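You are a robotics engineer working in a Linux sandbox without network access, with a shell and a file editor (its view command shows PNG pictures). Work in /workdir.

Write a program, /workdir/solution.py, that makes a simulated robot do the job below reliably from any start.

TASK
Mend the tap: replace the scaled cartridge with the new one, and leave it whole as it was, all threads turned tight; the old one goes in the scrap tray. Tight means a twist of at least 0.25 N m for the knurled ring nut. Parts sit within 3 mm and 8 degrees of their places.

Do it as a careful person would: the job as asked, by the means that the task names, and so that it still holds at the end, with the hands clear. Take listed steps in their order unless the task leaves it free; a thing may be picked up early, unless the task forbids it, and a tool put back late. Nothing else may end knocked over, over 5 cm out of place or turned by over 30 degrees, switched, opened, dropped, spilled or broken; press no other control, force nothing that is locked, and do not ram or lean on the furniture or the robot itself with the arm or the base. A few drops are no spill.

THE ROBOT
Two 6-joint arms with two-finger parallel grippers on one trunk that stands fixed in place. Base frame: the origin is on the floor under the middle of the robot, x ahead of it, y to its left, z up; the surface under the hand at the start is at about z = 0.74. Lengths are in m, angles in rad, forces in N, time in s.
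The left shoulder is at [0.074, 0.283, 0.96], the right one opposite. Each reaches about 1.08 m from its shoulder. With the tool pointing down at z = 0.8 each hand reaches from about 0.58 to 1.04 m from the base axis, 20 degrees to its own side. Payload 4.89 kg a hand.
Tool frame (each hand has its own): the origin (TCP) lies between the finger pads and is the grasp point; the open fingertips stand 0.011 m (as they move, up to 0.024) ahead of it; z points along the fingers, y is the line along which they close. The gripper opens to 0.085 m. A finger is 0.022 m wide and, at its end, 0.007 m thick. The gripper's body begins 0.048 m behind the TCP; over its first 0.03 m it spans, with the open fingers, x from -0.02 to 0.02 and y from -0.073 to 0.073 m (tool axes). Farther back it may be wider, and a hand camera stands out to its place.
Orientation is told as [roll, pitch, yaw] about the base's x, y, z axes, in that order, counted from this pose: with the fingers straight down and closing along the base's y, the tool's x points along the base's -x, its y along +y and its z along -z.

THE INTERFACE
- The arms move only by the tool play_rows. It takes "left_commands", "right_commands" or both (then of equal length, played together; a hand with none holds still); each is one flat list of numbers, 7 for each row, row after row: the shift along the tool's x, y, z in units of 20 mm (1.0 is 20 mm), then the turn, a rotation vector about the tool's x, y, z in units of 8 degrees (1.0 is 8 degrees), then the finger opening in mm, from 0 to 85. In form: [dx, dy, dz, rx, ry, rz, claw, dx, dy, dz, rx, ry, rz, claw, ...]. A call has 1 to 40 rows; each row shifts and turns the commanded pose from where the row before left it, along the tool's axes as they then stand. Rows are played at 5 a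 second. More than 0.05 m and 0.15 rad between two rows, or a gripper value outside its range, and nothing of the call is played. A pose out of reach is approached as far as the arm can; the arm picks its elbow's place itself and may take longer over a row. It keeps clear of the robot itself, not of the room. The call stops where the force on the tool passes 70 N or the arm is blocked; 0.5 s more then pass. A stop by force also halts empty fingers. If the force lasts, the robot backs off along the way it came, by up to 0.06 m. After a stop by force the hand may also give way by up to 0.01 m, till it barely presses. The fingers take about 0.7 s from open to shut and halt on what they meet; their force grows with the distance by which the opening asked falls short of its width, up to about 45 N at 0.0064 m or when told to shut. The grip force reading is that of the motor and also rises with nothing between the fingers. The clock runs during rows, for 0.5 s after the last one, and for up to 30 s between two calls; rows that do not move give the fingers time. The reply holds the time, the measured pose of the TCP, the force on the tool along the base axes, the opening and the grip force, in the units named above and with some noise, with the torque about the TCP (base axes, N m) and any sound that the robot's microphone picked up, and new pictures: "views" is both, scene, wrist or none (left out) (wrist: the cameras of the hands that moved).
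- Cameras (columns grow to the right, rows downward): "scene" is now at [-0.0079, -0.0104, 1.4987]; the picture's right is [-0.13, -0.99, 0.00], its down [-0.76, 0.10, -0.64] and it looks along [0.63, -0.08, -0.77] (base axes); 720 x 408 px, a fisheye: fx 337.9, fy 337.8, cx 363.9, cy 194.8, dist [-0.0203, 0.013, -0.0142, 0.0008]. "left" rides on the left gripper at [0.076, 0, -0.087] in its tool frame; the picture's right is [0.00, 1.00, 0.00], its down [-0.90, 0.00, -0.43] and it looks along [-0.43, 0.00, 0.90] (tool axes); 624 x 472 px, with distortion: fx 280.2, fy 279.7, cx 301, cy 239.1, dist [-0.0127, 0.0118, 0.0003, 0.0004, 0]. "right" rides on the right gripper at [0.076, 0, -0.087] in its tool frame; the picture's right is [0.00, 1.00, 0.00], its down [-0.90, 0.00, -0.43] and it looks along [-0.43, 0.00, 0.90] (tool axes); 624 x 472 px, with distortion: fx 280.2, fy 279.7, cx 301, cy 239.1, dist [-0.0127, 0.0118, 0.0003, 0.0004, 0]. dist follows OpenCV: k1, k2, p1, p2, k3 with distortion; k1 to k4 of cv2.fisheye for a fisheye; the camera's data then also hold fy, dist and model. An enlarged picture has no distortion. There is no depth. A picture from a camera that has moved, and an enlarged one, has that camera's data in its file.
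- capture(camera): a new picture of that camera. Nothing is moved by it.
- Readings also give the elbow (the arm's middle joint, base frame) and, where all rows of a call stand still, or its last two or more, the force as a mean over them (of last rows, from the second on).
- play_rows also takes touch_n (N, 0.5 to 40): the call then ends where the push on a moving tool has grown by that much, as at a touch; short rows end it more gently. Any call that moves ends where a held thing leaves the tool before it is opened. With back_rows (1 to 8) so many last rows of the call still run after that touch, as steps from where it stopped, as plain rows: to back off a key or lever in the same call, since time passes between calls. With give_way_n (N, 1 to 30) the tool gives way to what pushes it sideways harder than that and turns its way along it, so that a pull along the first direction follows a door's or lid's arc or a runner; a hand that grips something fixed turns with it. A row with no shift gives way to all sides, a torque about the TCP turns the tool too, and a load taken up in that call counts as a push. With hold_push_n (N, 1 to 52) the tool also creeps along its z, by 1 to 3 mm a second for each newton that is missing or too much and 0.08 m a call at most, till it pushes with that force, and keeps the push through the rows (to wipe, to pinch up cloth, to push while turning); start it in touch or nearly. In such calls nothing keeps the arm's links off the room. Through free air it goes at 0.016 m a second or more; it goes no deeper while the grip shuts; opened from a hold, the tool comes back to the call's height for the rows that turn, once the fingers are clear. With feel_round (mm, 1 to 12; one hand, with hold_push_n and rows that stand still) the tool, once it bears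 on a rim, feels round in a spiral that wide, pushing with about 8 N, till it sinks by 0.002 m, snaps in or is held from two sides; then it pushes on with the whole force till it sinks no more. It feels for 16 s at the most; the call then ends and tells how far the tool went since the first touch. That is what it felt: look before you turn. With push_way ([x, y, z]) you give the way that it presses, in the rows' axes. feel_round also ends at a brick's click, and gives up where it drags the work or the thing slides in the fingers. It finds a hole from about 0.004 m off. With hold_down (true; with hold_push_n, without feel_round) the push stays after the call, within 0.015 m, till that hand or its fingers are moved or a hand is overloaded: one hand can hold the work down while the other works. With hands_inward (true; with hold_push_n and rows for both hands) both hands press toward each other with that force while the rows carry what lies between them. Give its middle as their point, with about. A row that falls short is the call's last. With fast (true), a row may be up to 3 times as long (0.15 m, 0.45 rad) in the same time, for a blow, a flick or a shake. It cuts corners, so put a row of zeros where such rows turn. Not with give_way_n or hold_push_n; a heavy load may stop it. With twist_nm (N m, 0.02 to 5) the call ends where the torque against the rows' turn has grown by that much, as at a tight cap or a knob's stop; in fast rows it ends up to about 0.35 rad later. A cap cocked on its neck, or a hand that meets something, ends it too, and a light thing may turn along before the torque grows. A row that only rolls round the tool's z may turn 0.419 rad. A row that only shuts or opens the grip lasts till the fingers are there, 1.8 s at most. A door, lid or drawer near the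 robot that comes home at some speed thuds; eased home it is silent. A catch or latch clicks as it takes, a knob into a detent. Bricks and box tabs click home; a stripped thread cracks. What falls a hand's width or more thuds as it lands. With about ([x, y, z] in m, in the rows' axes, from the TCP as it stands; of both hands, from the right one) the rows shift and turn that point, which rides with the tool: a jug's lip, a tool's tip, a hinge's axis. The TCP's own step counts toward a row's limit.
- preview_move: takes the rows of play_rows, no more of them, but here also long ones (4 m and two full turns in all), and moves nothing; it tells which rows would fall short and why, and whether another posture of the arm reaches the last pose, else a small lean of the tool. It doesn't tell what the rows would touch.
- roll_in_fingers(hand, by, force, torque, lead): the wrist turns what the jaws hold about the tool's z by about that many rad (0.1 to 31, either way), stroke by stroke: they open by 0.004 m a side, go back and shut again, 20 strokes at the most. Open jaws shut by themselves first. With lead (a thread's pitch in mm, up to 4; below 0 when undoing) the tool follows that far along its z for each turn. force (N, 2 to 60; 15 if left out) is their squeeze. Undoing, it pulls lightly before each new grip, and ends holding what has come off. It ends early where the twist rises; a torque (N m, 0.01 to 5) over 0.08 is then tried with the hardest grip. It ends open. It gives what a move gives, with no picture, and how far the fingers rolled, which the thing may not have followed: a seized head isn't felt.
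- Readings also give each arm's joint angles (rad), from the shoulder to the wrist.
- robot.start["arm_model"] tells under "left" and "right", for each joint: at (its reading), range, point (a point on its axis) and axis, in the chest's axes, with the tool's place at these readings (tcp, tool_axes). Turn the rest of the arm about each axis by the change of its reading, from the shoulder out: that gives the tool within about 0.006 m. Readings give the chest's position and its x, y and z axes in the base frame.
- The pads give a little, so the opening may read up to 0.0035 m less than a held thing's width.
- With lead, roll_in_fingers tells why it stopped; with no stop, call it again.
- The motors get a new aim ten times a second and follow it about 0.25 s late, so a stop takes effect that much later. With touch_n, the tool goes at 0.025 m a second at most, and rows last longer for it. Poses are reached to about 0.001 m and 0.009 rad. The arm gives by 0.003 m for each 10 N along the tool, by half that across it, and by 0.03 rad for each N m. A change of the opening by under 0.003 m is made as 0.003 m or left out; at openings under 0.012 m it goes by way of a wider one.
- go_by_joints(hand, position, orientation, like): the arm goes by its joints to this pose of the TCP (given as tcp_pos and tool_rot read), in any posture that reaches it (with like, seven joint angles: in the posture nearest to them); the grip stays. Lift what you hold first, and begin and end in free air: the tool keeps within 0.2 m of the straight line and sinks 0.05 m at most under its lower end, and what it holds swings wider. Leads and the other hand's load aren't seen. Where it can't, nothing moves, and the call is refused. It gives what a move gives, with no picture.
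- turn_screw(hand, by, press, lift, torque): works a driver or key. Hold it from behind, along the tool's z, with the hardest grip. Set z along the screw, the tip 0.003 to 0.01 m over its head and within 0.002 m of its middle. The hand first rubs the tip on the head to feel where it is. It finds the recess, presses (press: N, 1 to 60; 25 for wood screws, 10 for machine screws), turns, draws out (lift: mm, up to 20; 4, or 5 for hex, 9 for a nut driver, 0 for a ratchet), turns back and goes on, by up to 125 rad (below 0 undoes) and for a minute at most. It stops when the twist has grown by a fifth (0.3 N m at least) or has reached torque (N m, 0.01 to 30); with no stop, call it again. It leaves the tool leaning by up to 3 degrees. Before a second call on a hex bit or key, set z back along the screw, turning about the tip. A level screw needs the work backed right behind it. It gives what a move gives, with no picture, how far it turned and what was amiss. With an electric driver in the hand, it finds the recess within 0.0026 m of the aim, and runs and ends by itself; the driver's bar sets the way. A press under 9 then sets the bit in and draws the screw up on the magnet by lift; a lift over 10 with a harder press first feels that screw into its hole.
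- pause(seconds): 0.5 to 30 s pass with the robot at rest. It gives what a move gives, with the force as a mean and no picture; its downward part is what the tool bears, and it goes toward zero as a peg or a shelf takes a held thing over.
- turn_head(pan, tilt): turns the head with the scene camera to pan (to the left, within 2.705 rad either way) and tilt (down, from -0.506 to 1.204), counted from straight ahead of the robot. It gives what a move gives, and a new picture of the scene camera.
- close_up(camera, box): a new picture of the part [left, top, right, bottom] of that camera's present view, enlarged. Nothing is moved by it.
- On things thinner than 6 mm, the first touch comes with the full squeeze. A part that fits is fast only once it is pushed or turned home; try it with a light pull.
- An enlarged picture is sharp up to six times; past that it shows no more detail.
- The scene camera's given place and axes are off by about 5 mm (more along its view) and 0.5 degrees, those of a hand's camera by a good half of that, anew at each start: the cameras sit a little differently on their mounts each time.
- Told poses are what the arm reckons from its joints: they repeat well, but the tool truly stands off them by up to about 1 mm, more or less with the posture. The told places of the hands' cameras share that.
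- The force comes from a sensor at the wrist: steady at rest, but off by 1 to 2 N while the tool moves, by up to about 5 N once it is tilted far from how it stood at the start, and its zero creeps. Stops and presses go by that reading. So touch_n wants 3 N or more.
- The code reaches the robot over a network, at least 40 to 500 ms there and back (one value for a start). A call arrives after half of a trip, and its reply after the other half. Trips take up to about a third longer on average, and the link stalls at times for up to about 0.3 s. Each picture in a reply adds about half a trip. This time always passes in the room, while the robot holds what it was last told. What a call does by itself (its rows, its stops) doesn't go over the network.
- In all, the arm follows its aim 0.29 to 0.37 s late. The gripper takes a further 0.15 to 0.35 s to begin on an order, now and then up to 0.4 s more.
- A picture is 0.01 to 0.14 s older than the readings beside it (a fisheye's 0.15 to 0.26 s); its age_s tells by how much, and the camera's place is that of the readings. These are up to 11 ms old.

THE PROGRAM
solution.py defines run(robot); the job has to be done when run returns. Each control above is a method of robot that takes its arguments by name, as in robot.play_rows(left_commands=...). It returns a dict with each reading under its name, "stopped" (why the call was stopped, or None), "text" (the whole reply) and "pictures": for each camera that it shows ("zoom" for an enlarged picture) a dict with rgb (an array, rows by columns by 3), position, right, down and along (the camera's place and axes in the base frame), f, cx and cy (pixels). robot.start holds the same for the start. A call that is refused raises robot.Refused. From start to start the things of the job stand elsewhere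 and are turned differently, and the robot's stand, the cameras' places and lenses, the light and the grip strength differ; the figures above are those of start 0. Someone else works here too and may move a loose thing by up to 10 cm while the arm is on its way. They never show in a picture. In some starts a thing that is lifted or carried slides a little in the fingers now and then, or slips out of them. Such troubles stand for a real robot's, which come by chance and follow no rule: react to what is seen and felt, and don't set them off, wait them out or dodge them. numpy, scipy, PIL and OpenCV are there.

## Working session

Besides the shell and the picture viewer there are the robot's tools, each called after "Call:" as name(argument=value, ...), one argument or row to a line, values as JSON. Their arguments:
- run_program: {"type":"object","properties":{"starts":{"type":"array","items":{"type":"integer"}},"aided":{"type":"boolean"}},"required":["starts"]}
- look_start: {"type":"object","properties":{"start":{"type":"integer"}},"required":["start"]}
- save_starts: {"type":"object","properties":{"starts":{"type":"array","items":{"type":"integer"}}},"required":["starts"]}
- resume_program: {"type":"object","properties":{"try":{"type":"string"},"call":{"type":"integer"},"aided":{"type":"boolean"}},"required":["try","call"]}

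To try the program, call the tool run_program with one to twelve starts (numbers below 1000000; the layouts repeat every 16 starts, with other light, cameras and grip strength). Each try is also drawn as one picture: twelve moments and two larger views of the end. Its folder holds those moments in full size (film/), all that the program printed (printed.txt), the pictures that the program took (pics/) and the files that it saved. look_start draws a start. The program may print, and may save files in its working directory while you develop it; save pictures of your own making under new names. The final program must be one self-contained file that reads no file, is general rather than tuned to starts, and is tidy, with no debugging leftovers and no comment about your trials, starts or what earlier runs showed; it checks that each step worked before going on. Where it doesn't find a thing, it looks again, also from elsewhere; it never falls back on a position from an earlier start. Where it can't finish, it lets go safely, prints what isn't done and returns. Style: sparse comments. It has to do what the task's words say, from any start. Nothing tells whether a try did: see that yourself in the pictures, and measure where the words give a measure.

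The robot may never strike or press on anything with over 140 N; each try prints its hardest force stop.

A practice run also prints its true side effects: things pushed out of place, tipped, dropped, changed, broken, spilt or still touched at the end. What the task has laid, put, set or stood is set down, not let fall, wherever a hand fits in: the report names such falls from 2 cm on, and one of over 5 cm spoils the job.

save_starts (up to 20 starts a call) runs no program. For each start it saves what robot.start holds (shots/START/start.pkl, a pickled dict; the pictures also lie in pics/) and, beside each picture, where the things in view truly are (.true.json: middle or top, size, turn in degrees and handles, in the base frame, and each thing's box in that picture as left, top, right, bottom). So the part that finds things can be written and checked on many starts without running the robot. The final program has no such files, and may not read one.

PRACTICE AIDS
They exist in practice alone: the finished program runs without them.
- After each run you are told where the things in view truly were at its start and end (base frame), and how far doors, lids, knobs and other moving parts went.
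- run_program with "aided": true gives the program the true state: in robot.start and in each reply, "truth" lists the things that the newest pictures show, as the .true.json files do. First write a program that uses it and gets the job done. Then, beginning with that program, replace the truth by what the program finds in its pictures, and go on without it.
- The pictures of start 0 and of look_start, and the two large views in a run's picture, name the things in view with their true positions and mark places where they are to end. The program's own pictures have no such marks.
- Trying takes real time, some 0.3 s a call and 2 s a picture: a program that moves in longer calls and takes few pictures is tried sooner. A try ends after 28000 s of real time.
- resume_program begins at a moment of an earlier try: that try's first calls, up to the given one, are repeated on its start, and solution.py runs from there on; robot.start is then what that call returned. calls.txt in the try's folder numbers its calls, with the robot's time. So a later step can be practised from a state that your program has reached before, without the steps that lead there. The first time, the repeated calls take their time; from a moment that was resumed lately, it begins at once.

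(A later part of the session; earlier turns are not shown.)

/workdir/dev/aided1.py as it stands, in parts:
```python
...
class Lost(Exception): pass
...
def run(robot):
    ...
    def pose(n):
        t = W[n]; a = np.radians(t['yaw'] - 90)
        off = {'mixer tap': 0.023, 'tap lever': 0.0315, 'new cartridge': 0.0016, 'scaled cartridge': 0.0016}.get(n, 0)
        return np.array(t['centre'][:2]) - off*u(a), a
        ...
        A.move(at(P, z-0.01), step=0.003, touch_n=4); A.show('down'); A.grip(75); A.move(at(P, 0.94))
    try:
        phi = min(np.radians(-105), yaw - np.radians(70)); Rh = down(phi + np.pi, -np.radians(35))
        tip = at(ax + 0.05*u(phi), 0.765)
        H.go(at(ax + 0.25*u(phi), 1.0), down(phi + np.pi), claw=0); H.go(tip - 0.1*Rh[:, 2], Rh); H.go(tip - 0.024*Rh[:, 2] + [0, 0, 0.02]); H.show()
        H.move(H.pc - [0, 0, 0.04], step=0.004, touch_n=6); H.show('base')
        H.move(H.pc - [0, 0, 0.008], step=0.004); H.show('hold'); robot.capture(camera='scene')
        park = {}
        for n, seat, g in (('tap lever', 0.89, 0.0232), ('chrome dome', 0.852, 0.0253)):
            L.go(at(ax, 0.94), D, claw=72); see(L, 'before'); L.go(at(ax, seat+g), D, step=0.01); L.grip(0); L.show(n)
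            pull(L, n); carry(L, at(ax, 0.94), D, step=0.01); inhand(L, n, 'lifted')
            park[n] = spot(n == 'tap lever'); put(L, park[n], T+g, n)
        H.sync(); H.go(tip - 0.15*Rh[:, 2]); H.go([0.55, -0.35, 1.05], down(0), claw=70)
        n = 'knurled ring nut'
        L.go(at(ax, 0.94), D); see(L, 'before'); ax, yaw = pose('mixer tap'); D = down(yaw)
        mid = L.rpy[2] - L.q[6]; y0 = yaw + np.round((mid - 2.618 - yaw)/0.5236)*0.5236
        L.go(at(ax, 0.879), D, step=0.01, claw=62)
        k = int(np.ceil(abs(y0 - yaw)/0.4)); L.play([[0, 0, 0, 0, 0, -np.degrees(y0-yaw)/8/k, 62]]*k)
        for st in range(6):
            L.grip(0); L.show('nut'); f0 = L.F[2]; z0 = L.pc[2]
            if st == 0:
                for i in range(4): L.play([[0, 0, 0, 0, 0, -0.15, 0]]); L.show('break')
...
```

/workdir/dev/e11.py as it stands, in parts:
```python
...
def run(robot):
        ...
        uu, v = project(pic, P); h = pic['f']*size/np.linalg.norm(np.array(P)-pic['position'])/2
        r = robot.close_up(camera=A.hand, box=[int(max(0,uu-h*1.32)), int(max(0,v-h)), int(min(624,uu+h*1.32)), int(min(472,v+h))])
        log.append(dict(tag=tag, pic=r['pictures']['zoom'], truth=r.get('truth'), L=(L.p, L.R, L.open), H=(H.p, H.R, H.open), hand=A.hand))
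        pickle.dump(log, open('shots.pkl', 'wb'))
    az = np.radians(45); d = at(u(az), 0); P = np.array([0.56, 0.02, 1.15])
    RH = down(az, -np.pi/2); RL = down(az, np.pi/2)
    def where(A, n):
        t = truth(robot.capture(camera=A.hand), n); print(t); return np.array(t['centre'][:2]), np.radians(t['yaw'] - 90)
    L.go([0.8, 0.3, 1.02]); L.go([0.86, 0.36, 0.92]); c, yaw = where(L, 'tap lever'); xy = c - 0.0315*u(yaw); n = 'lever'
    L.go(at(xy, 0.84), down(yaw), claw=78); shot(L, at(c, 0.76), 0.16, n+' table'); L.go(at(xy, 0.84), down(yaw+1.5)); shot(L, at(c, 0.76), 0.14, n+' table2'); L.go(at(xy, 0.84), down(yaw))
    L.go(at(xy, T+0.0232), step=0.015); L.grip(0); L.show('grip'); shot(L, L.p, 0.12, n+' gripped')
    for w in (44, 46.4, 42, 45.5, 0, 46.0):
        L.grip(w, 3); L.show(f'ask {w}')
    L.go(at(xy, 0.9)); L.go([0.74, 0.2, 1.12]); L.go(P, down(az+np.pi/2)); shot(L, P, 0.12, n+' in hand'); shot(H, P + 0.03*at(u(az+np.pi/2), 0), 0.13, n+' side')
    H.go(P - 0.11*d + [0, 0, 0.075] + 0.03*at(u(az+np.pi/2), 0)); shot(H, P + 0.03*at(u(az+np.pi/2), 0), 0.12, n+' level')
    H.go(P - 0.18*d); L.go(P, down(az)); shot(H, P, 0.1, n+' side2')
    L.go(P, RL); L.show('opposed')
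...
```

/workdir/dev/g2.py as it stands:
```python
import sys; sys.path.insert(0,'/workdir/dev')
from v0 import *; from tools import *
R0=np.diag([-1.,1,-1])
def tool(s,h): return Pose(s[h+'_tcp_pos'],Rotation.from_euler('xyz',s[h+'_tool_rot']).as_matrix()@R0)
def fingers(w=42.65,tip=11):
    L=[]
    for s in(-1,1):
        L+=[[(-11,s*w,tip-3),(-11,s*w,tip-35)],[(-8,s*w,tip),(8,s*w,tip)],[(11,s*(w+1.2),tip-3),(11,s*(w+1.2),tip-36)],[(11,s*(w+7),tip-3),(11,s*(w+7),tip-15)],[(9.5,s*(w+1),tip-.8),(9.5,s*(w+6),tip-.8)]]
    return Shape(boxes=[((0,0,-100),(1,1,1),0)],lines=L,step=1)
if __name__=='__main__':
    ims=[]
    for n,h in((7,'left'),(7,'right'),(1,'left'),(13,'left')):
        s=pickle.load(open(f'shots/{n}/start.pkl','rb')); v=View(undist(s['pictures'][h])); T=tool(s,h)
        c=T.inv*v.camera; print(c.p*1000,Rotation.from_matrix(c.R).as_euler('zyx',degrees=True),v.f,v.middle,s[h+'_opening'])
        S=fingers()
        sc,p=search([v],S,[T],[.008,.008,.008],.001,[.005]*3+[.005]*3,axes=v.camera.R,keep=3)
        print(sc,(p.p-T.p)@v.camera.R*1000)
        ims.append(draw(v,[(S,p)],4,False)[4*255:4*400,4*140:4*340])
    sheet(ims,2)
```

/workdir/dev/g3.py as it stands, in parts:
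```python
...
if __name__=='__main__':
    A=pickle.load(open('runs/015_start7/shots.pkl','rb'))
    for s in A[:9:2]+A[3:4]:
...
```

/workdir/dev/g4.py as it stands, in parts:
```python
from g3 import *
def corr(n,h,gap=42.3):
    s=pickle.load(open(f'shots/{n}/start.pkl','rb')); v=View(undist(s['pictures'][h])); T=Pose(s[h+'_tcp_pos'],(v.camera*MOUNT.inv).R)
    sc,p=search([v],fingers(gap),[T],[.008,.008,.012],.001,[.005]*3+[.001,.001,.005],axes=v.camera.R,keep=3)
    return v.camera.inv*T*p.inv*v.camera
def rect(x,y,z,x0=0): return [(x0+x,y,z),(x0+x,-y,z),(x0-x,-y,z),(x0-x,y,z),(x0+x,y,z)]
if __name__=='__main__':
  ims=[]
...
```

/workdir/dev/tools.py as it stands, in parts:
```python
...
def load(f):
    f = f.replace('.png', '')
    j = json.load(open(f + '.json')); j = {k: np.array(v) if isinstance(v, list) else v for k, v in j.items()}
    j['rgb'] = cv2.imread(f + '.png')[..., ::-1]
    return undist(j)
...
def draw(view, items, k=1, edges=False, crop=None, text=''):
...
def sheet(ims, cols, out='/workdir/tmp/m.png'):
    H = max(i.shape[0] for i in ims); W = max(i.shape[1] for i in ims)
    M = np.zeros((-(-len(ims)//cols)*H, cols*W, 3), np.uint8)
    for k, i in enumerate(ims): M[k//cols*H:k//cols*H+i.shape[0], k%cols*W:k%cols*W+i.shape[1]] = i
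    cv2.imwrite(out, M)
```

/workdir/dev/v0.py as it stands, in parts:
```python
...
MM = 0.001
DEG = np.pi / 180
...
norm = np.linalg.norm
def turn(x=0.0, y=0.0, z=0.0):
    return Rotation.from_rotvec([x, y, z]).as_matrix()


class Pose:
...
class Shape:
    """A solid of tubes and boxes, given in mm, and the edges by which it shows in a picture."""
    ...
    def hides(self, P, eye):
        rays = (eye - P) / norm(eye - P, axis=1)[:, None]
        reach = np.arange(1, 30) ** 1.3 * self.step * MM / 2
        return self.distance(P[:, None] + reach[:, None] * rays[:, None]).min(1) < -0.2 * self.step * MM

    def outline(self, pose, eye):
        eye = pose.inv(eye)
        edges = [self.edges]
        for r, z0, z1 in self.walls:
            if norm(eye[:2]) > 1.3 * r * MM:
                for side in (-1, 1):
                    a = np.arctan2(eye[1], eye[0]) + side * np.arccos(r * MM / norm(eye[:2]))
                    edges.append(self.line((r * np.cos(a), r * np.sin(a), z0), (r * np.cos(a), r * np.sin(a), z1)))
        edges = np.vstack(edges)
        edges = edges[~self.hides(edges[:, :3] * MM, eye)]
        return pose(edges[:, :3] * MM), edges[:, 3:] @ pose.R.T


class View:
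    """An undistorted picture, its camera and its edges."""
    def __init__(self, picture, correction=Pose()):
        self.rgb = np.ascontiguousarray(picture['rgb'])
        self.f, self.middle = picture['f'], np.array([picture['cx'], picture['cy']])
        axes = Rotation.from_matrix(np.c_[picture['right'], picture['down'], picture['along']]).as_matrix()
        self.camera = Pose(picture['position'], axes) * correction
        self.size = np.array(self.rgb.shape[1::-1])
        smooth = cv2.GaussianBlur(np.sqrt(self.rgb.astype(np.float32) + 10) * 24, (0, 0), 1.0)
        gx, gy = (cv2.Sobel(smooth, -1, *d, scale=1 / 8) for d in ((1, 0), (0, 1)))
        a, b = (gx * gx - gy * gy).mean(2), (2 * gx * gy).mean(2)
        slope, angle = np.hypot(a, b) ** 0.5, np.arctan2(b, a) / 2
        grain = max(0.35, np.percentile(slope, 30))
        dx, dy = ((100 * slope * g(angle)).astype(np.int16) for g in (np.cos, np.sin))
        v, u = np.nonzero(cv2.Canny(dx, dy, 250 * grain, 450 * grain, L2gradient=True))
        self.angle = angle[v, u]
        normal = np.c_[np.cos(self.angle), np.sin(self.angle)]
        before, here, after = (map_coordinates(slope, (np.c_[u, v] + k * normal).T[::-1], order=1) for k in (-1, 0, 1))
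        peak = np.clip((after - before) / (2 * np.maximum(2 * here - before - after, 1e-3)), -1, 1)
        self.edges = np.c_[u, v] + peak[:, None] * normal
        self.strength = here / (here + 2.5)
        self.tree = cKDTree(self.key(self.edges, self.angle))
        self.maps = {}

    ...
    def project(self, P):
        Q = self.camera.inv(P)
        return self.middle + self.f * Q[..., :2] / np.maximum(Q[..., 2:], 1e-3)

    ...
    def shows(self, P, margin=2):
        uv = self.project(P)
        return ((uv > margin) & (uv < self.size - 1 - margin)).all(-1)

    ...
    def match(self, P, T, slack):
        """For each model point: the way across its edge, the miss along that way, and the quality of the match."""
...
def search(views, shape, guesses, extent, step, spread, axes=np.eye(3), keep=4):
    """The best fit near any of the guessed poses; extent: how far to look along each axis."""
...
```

View /workdir/tmp/m.png

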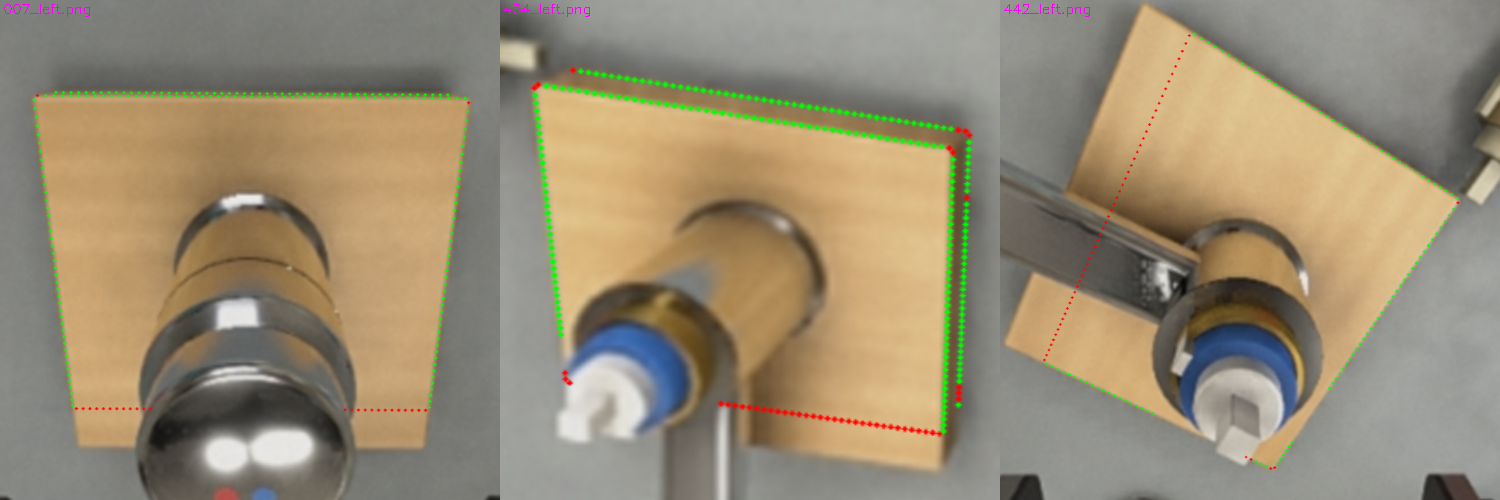

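```bash
cd /workdir && cat > dev/m0.py <<'E'


def rectangle(x0, x1, y, z):
    return [(x0, y, z), (x1, y, z), (x1, -y, z), (x0, -y, z), (x0, y, z)]


def mirrored(*lines):
    return [[(x, side * y, z) for x, y, z in line] for line in lines for side in (-1, 1)]


def pan(x, y, z, corner):
    walls = [((s * (x - 1), 0, z / 2), (2, 2 * y, z), 0) for s in (-1, 1)] + [((0, s * (y - 1), z / 2), (2 * x, 2, z), 0) for s in (-1, 1)]
    lines = [[(s * x, corner - y, z), (s * x, y - corner, z)] for s in (-1, 1)] + mirrored([(corner - x, y, z), (x - corner, y, z)])
    return Shape(boxes=walls + [((0, 0, 2), (2 * x, 2 * y, 4), 0)], lines=lines, step=4)


TAP = Shape(tubes=[(0, 32, 25, 29), (0, 27.5, 25, 100), (18, 27.5, 100, 112), (18, 21, 112, 125)],
            boxes=[((10, 0, 12.5), (150, 160, 25), 0), ((65, 0, 83), (92, 28, 16), 8)],
            rims=[(32, 27), (27.5, 112)], walls=[(27.5, 30, 112)],
            lines=[rectangle(-65, 85, 80, 25), rectangle(-65, 85, 80, 0)], step=3)
LEVER = Shape(tubes=[(0, 24, 0, 23), (0, 14, 23, 25)], boxes=[((53, 0, 24), (68, 22, 7), 8)],
              rims=[(23.8, 0.5), (24, 21.5), (2.5, 26.5, 6, 4), (2.5, 26.5, 6, -4)], walls=[(24, 1, 21)],
              lines=[rectangle(-4.8, 4.8, 4.8, 0), [(25, 11, 20), (87, 11, 29), (87, -11, 29), (25, -11, 20)]])
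DOME = Shape(tubes=[(25.5, 27.5, 0, 29), (23.5, 26, 29, 32), (20, 24, 32, 34.5), (13.3, 21, 34.5, 36.5)],
             rims=[(27.5, 0), (25.5, 0), (27.3, 29), (13.3, 37)], walls=[(27.5, 0, 29)])
NUT = Shape(tubes=[(21.2, 24, 0, 24), (12.7, 23, 22, 25.4)],
            rims=[(24, 0.3), (21.8, 0), (24, 24), (22.6, 25.4), (12.7, 25.4), (12.7, 22)], walls=[(24.2, 1, 24)])
CARTRIDGE = Shape(tubes=[(0, 17.5, 0, 37), (0, 12.3, 37, 46)], boxes=[((0, 0, 55), (9, 9, 18), 0), ((19, 0, 26), (3.4, 6, 18), 0)],
                  rims=[(17.5, 0.5), (17.5, 36.5), (12.3, 37), (12.3, 45.5)], walls=[(17.5, 1, 36), (12.3, 37, 45)],
                  lines=[rectangle(-4.5, 4.5, 4.5, 64), rectangle(-4.5, 4.5, 4.5, 46)]
                  + mirrored([(4.5, 4.5, 46), (4.5, 4.5, 64)], [(-4.5, 4.5, 46), (-4.5, 4.5, 64)], [(20.7, 0, 35), (20.7, 3, 35), (20.7, 3, 17), (20.7, 0, 17)], [(17.3, 3, 17), (17.3, 3, 35)]), step=1.5)
DISH = pan(55, 55, 11, 10)
TRAY = pan(70, 60, 27, 12)
E
cat dev/v0.py dev/m0.py > dev/vis.py; sed -i 's/from v0 import/from vis import/' dev/g2.py
cat > dev/g5.py <<'E'
from g4 import *
import os
SH={'mixer tap':(TAP,(23,0,62.5)),'tap lever':(LEVER,(31.5,0,16)),'chrome dome':(DOME,(0,0,18.5)),'knurled ring nut':(NUT,(0,0,12.7)),'new cartridge':(CARTRIDGE,(1.6,0,32)),'scaled cartridge':(CARTRIDGE,(1.6,0,32))}
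def tpose(name,c,R): return Pose(np.array(c)-R@np.array(SH[name][1])*MM,R)
Z=lambda d:turn(z=d*DEG); Y=lambda d:turn(y=d*DEG); X=lambda d:turn(x=d*DEG)
def dataset():
    A=pickle.load(open('runs/015_start7/shots.pkl','rb')); B=pickle.load(open('runs/016_start7/shots.pkl','rb'))
    C={h:corr(7,h) for h in('left','right')}; C0=corr(0,'left'); D={k:[] for k in SH}
    def add(name,s,R,c=None):
        c=c or [t['centre'] for t in s['truth'] if t['name']==name][0]
        D[name.replace('scaled','new')].append((View(s['pic'],C[s['hand']]),tpose(name,c,R),s['tag']))
    Rs=Z(45)@Y(90); I=np.eye(3)
    for i,R in[(0,I),(1,I),(2,I),(3,I),(5,I),(6,Rs),(7,Rs),(8,X(180)),(9,X(180))]: add('chrome dome',A[i],R); add('knurled ring nut',A[i+10],R,[.715,-.421,.7527] if i>7 else None)
    for i,R in[(0,I),(1,I),(2,I),(3,Z(134)@Y(3)),(4,Z(134)@Y(3)),(5,Z(134)@Y(3)),(6,Z(45)@Y(3)),(7,Z(45)@Y(95)),(9,Y(183)),(10,Y(183))]: add('tap lever',B[i],R)
    for i in(11,12): add('scaled cartridge',B[i],Z(80)@Y(90)@Z(-100))
    for i in(13,14): add('new cartridge',B[i],Z(-10)); add('mixer tap',B[i],Z(-9.2))
    for f in('016','020','023'): D['new cartridge'].append((View(load(f'runs/003_start0/pics/{f}_zoom'),C0),Pose([.793,.323,.744],Z(-15)),f))
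    for f in('434','442'): D['mixer tap'].append((View(load(f'runs/016_start7/pics/{f}_left'),C['left']),Pose([.815,.013,.74],Z(-9.2)),f))
    for f in('028','031'):
        v=View(load(f'runs/003_start0/pics/{f}_zoom'),C0); D['mixer tap'].append((v,Pose([.773,.065,.74],Z(25)),f)); D['tap lever'].append((v,Pose([.773,.065,.89],Z(25)),f))
    return D
if __name__=='__main__':
  import vis
  D=dataset(); ims=[]
  src=open('dev/m0.py').read(); spec={}
  exec(src,dict(Shape=lambda **k:k),spec) if False else None
  g=dict(Shape=lambda **k:k); exec(src,g)
  for name in sys.argv[1:]:
    key=name; name=[n for n in SH if name.lower() in n][0]; S=SH[name][0]; fits=[]
    for v,gs,tag in D[name]:
        sc,p=search([v],S,[gs*Pose(R=Z(a)) for a in ((0,) if key in('DOME','NUT','TAP') else range(-12,13,3) if key=='LEVER' else range(-30,31,5))],[.004]*3,.001,[.003]*3+[.03,.03,.1],axes=gs.R,keep=8)
        print(tag,round(sc,2),(p.p-gs.p)*1000,Rotation.from_matrix(gs.R.T@p.R).as_rotvec()/DEG); fits.append((v,p))
        ims.append(draw(v,[(S,p)],1.5,False,330,tag))
    k=g[key]; solid={x:k.get(x,()) for x in('tubes','boxes')}; solid['step']=k.get('step',2)
    prims=[('rims',r) for r in k.get('rims',())]+[('lines',[a,b]) for l in k.get('lines',()) for a,b in zip(l,l[1:])]
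    o=np.arange(-2.4,2.5,.2); O=np.reshape(np.meshgrid(o,o),(2,-1)).T
    for kind,pr in prims:
        S1=Shape(**solid,**{kind:[pr]}); E=np.zeros(len(O)); N=0
        for v,p in fits:
            P,T=S1.outline(p,v.camera.p); ok=v.shows(P); P,T=P[ok],T[ok]
            if not len(P): continue
            t=T@p.R; b=np.array([0,0,1.]) if abs(t[0,2])<.7 else np.array([1.,0,0]); a=np.cross(t,b)
            Q=(P+((O[:,:1,None]*a+O[:,1:,None]*b)@p.R.T)*MM).reshape(-1,3)
            E+=v.match(Q,np.tile(T,(len(O),1)),.0001)[2].reshape(len(O),-1).sum(1); N+=len(P)
        if N:
            E/=N; i=(E-.005*norm(O,axis=1)).argmax()
            print('   ',pr,N,round(E[len(O)//2],2),'->',round(E[i],2),O[i] if kind=='rims' else O[i,0]*a[0]+O[i,1]*b)
  sheet(ims,5)
E
python dev/g5.py LEVER CARTRIDGE
```

```text
lever table 0.4 [-0.06 -0.37 -4.07] [-0.05  1.2   0.  ]
lever table2 0.42 [ 0.4   0.84 -5.26] [-1.54 -1.92 -0.31]
lever gripped 0.51 [ 1.7   0.36 -3.37] [ 0.17  0.01 -0.35]
lever in hand 0.55 [-1.4   0.97 -2.39] [ 0.28 -0.52 -0.02]
lever side 0.42 [3.67 2.35 2.74] [-0.03  0.49  5.37]
lever level 0.35 [3.6  2.38 1.72] [  0.78  -0.46 -10.25]
lever side2 0.51 [2.45 2.63 1.47] [-0.2  -0.08 -0.25]
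lever bottom straight 0.51 [-0.64  0.41  1.34] [-0.18 -1.04 -2.96]
lever upside down 0.47 [ 3.62 -0.72 -4.06] [-0.04  1.4  -0.18]
lever upside down 2 0.58 [ 0.14  2.03 -4.88] [ 1.21  0.66 -0.23]
028 0.42 [ 0.87 -2.02 -1.37] [ 0.09 -0.09 -3.67]
031 0.47 [ 1.51 -1.11 -4.43] [ 0.48 -2.2   0.87]
    (23.8, 0.5) 612 0.39 -> 0.39 [0. 0.]
    (24, 21.5) 439 0.32 -> 0.32 [0. 0.]
    (2.5, 26.5, 6, 4) 112 0.52 -> 0.52 [0. 0.]
    (2.5, 26.5, 6, -4) 112 0.51 -> 0.51 [0. 0.]
    [(-4.8, 4.8, 0), (4.8, 4.8, 0)] 20 0.53 -> 0.71 [-0.   0.2  0.2]
    [(4.8, 4.8, 0), (4.8, -4.8, 0)] 20 0.2 -> 0.52 [ 0.2 -0.   0.4]
    [(4.8, -4.8, 0), (-4.8, -4.8, 0)] 20 0.39 -> 0.68 [ 0.  -0.2  0.6]
    [(-4.8, -4.8, 0), (-4.8, 4.8, 0)] 20 0.44 -> 0.6 [-0.2  0.   0.4]
    [(25, 11, 20), (87, 11, 29)] 264 0.5 -> 0.5 [-0. -0.  0.]
    [(87, 11, 29), (87, -11, 29)] 16 0.48 -> 0.5 [ 0.2  0.  -0.8]
    [(87, -11, 29), (25, -11, 20)] 207 0.48 -> 0.49 [-0.   0.   0.2]
scaled side 0.53 [ 0.27  2.13 -2.76] [-0.46 -0.23 11.2 ]
scaled side2 0.49 [ 1.49  0.32 -2.43] [1.17 0.03 6.76]
new on tap 0.38 [-0.28 -0.12 -0.72] [ 0.35 -0.15 -0.36]
new on tap2 0.39 [-0.5  -0.52 -1.82] [-0.47  0.14 -1.51]
016 0.48 [-1.25  2.   -4.51] [ 0.4   0.47 -1.28]
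020 0.52 [ 0.97  0.53 -3.13] [ 0.34 -0.5   0.3 ]
023 0.48 [ 0.14 -1.73 -2.12] [ 0.21  0.06 -0.73]
    (17.5, 0.5) 262 0.43 -> 0.43 [0. 0.]
    (17.5, 36.5) 395 0.25 -> 0.31 [-0.6  0.8]
    (12.3, 37) 158 0.34 -> 0.6 [ 0.2 -0.2]
    (12.3, 45.5) 275 0.41 -> 0.48 [0.2 0.2]
    [(-4.5, 4.5, 64), (4.5, 4.5, 64)] 31 0.47 -> 0.47 [ 0. -0.  0.]
    [(4.5, 4.5, 64), (4.5, -4.5, 64)] 38 0.32 -> 0.41 [-0.2  0.   0.6]
    [(4.5, -4.5, 64), (-4.5, -4.5, 64)] 42 0.44 -> 0.49 [-0.   0.   0.2]
    [(-4.5, -4.5, 64), (-4.5, 4.5, 64)] 42 0.28 -> 0.36 [ 0.2 -0.   0.2]
    [(-4.5, 4.5, 46), (4.5, 4.5, 46)] 13 0.32 -> 0.42 [ 0.  -0.4 -0.4]
    [(4.5, 4.5, 46), (4.5, -4.5, 46)] 13 0.19 -> 0.51 [-0.   0.   1.4]
    [(4.5, -4.5, 46), (-4.5, -4.5, 46)] 20 0.18 -> 0.21 [ 0.   0.2 -0.2]
    [(-4.5, -4.5, 46), (-4.5, 4.5, 46)] 20 0.17 -> 0.36 [ 0.8 -0.  -0.2]
    [(4.5, -4.5, 46), (4.5, -4.5, 64)] 63 0.48 -> 0.51 [ 0.   0.2 -0. ]
    [(4.5, 4.5, 46), (4.5, 4.5, 64)] 56 0.3 -> 0.41 [ 0.  -0.6  0. ]
    [(-4.5, -4.5, 46), (-4.5, -4.5, 64)] 82 0.35 -> 0.44 [ 0.2  0.2 -0. ]
    [(-4.5, 4.5, 46), (-4.5, 4.5, 64)] 58 0.37 -> 0.45 [ 0.  -0.4  0. ]
    [(20.7, 0, 35), (20.7, -3, 35)] 12 0.23 -> 0.36 [-0.4  0.   0.2]
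    [(20.7, -3, 35), (20.7, -3, 17)] 53 0.46 -> 0.54 [-0.2 -0.2  0. ]
    [(20.7, -3, 17), (20.7, 0, 17)] 8 0.18 -> 0.31 [-0.2 -0.  -0.6]
    [(20.7, 0, 35), (20.7, 3, 35)] 11 0.3 -> 0.42 [-0.2  0.   0.2]
    [(20.7, 3, 35), (20.7, 3, 17)] 38 0.54 -> 0.63 [-0.2  0.4 -0. ]
    [(20.7, 3, 17), (20.7, 0, 17)] 9 0.28 -> 0.46 [-0.2  0.   0.2]
    [(17.3, -3, 17), (17.3, -3, 35)] 48 0.62 -> 0.62 [ 0.  0. -0.]
    [(17.3, 3, 17), (17.3, 3, 35)] 10 0.48 -> 0.6 [ 0.   1.2 -0. ]
```

View /workdir/tmp/m.png

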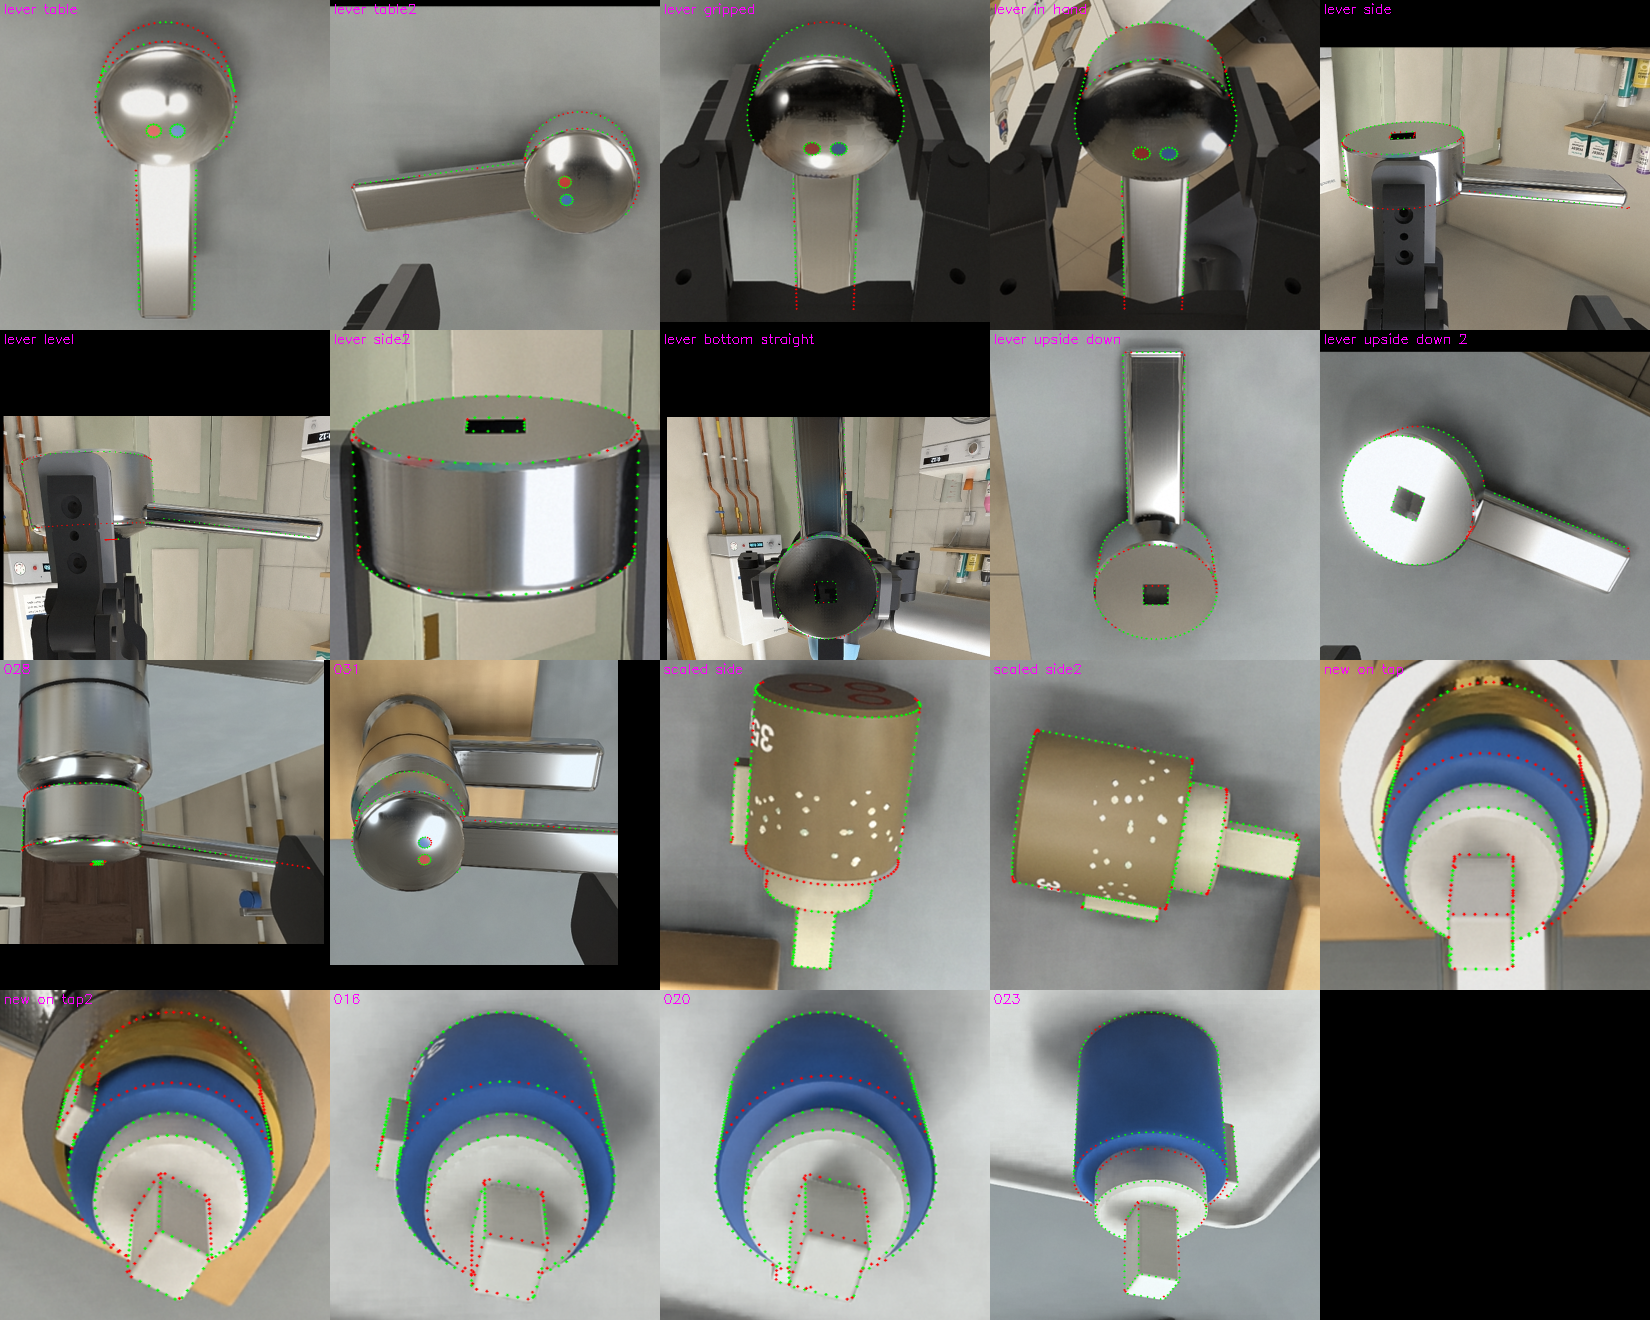

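```bash
cd /workdir && python - <<'E'
s=open('dev/v0.py').read()
s=s.replace("np.sqrt(self.rgb.astype(np.float32) + 10) * 24, (0, 0), 1.0)","self.rgb.astype(np.float32), (0, 0), 1.0)")
s=s.replace("self.strength = here / (here + 2.5)","self.strength = here / (here + 0.22 * np.sqrt(smooth[v, u].mean(1) + 10))")
s=s.replace("""        edges = edges[~self.hides(edges[:, :3] * MM, eye)]
        return pose(edges[:, :3] * MM), edges[:, 3:] @ pose.R.T""","""        P, T = edges[:, :3] * MM, edges[:, 3:]
        seen = ~self.hides(P, eye) & (norm(np.cross(T, eye - P), axis=1) > 0.3 * norm(eye - P, axis=1))
        return pose(P[seen]), T[seen] @ pose.R.T""")
open('dev/v0.py','w').write(s)
s=open('dev/g5.py').read()
s=s.replace("[.004]*3,.001,[.003]*3+[.03,.03,.1],axes=gs.R,keep=8)","[.004,.004,.004*air],.001,[.003,.003,.003 if air else 3e-5]+[.03 if air or gs.tilt>.1 else .002]*2+[.1],keep=8)")
s=s.replace("        sc,p=search([v],S,[gs*","        air=gs.p[2]>1\n        sc,p=search([v],S,[gs*")
s=s.replace("            print('   ',pr,N","            if E[i]>E[len(O)//2]+.05: print('   ',pr,N")
open('dev/g5.py','w').write(s)
E
cat dev/v0.py dev/m0.py > dev/vis.py; sed -i 's/gap=42.3/gap=42.6/' dev/g4.py; python dev/g3.py | tail -1;  python dev/g5.py LEVER CARTRIDGE DOME NUT TAP | grep -v "^    \[(-*4"
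```

```text
[ 0.72 -0.25  0.16 -1.   -0.1  -0.04 -0.01] [0.02 1.78 1.73 2.85 0.03 0.08 0.12] [ 0.67 -3.5  -4.07 -9.57 -0.15 -0.2  -0.37] [ 0.75  3.97  3.7   5.94 -0.01  0.23  0.31]
lever table 0.32 [-1.83 -0.44 -0.  ] [-0.01  0.01  0.01]
lever table2 0.32 [-0.26  1.93 -0.  ] [ 0.    0.01 -0.21]
lever gripped 0.33 [ 0.11  0.29 -0.  ] [ 0.    0.   -0.34]
lever in hand 0.56 [-1.08  0.64 -1.73] [ 0.24 -0.47 -0.07]
lever side 0.45 [4.47 3.19 2.7 ] [0.11 0.41 5.56]
lever level 0.37 [1.12 0.11 1.42] [  1.37  -0.21 -14.23]
lever side2 0.52 [1.78 2.03 0.91] [-0.16 -0.12  3.21]
lever bottom straight 0.53 [1.54 2.35 2.01] [ 0.47  1.54 -2.56]
lever upside down 0.42 [ 0.35 -0.57 -0.  ] [-0.17 -2.01 -0.36]
lever upside down 2 0.42 [-0.64 -0.44 -0.  ] [-0.27  1.37 -0.24]
028 0.38 [ 0.05  2.84 -0.  ] [-0.    0.   -2.82]
031 0.36 [ 0.41  0.46 -0.  ] [-0.01 -0.    2.98]
    [(87, 11, 29), (87, -11, 29)] 16 0.23 -> 0.49 [-1.6  0.  -0.4]
scaled side 0.5 [-0.17 -0.07 -0.  ] [ 0.53 -0.05 10.33]
scaled side2 0.54 [ 0.45  0.21 -0.  ] [0.12 0.27 5.78]
new on tap 0.38 [-0.96 -0.25  0.  ] [ 0.02 -0.01  0.38]
new on tap2 0.39 [-0.06 -1.18 -0.  ] [-0.   -0.01 -3.24]
016 0.36 [-1.01 -0.4  -0.  ] [ 0.03  0.02 -3.68]
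020 0.42 [-0.16  0.41 -0.  ] [ 0.06 -0.    0.12]
023 0.38 [-0.2   1.11 -0.01] [-0.04 -0.02 -2.28]
    (17.5, 36.5) 383 0.19 -> 0.37 [-0.6  0. ]
    (12.3, 37) 148 0.36 -> 0.53 [ 0.2 -0.2]
    [(20.7, 0, 35), (20.7, -3, 35)] 10 0.09 -> 0.25 [-0.6  0.  -1.4]
    [(20.7, -3, 35), (20.7, -3, 17)] 53 0.33 -> 0.45 [-0.2  0.2 -0. ]
    [(20.7, -3, 17), (20.7, 0, 17)] 4 0.13 -> 0.37 [ 0.8 -0.  -0.8]
    [(20.7, 0, 35), (20.7, 3, 35)] 9 0.12 -> 0.46 [-0.6  0.   0.2]
    [(20.7, 3, 17), (20.7, 0, 17)] 5 0.05 -> 0.4 [-0.8  0.  -1.2]
    [(17.3, 3, 17), (17.3, 3, 35)] 7 0.13 -> 0.66 [-0.4  1.2 -0. ]
dome table 0.42 [-0.83 -0.51  0.  ] [-0.    0.02  0.  ]
dome gripped 0.44 [-1.27 -0.28  0.  ] [ 0.01 -0.03 -0.  ]
dome in hand 0.49 [ 0.52 -0.29  0.17] [ 0.37  0.06 -0.  ]
dome side 0.47 [1.33 0.66 2.26] [ 0.47 -0.45 -0.  ]
dome side2 0.56 [-2.25 -2.64 -0.24] [-0.05  0.05  0.  ]
dome bottom straight 0.64 [-1.13 -2.43  1.46] [ 0.12 -0.68 -0.  ]
dome bottom 0.53 [-1.63 -2.65  0.27] [-0.62 -0.06  0.  ]
dome upside down 0.4 [ 0.98 -0.08  0.  ] [-0.02  0.32 -0.  ]
dome upside down 2 0.38 [ 0.51 -0.3   0.  ] [0.53 0.1  0.  ]
nut table 0.46 [-0.32 -0.12  0.01] [ 0.01 -0.02 -0.  ]
nut gripped 0.6 [-0.52 -0.66  0.  ] [ 0.   -0.01  0.  ]
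nut in hand 0.56 [-0.07 -1.29  1.31] [-0.53 -0.32 -0.  ]
nut side 0.55 [-0.33 -1.61  1.03] [-1.19 -0.07 -0.  ]
nut side2 0.66 [1.91 2.1  2.56] [ 0.2  -0.55  0.  ]
nut bottom straight 0.67 [-1.5  -1.85  1.19] [ 0.4  -0.28 -0.  ]
nut bottom 0.58 [-1.38 -1.89  0.26] [ 0.35 -0.96 -0.  ]
nut upside down 0.41 [5.01 1.18 0.  ] [ 0.39 -1.82  0.02]
nut upside down 2 0.49 [4.71 1.46 0.  ] [ 1.69 -0.08  0.01]
new on tap 0.31 [ 0.16 -0.64  0.01] [-0.04 -0.26  0.08]
new on tap2 0.41 [-0.37  1.08 -0.  ] [-0.07  0.01  0.02]
434 0.5 [-2.18 -1.31 -0.  ] [-0.07  0.01  0.01]
442 0.51 [ 0.66 -0.37  0.03] [0.26 0.06 0.09]
028 0.39 [-0.35  2.36  0.  ] [-0.02  0.03  1.02]
031 0.34 [0.58 0.72 0.01] [-0.06 -0.07  1.73]
    (32, 27) 179 0.29 -> 0.34 [-0.4 -0.2]
    (27.5, 112) 314 0.25 -> 0.32 [ 0.6 -1.6]
    [(85, 80, 25), (85, -80, 25)] 180 0.45 -> 0.52 [ 0.6 -0.  -0.8]
    [(-65, 80, 0), (85, 80, 0)] 50 0.37 -> 0.48 [-0.   1.4  0.4]
```

```bash
cd /workdir && cat > dev/g6.py <<'E'
from g5 import *
D=dataset()['tap lever']
def ortho(v,p,z,slope=0,k=7):
    x,y=np.meshgrid(np.arange(-32,95,1/k),np.arange(-32,32,1/k))
    uv=v.project(p(np.stack([x,y,z+slope*np.maximum(x-24,0)],-1)*MM)).astype(np.float32)
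    im=cv2.remap(v.rgb[...,::-1].copy(),uv[...,0],uv[...,1],cv2.INTER_CUBIC)
    for gx in range(-30,95,10):
        for gy in range(-30,31,10): cv2.circle(im,((gx+32)*k,(gy+32)*k),1,(0,0,255) if gx and gy else (0,255,0),-1)
    return im
ims=[ortho(D[i][0],D[i][1],22,.14) for i in(0,1,2,11)]+[ortho(D[9][0],D[9][1],0)]
v,p,_=D[5]; k=7
x,z=np.meshgrid(np.arange(-32,95,1/k),np.arange(-12,52,1/k)); uv=v.project(p(np.stack([x,0*x+(x>24)*11,z],-1)*MM)).astype(np.float32); im=cv2.remap(v.rgb[...,::-1].copy(),uv[...,0],uv[...,1],cv2.INTER_CUBIC)
for gx in range(-30,95,10):
    for gy in range(-10,51,10): cv2.circle(im,((gx+32)*k,(gy+12)*k),2,(0,0,255) if gx and gy else (0,255,0),-1)
sheet(ims+[im],2)
E
python dev/g6.py
```

```text
(no output)
```

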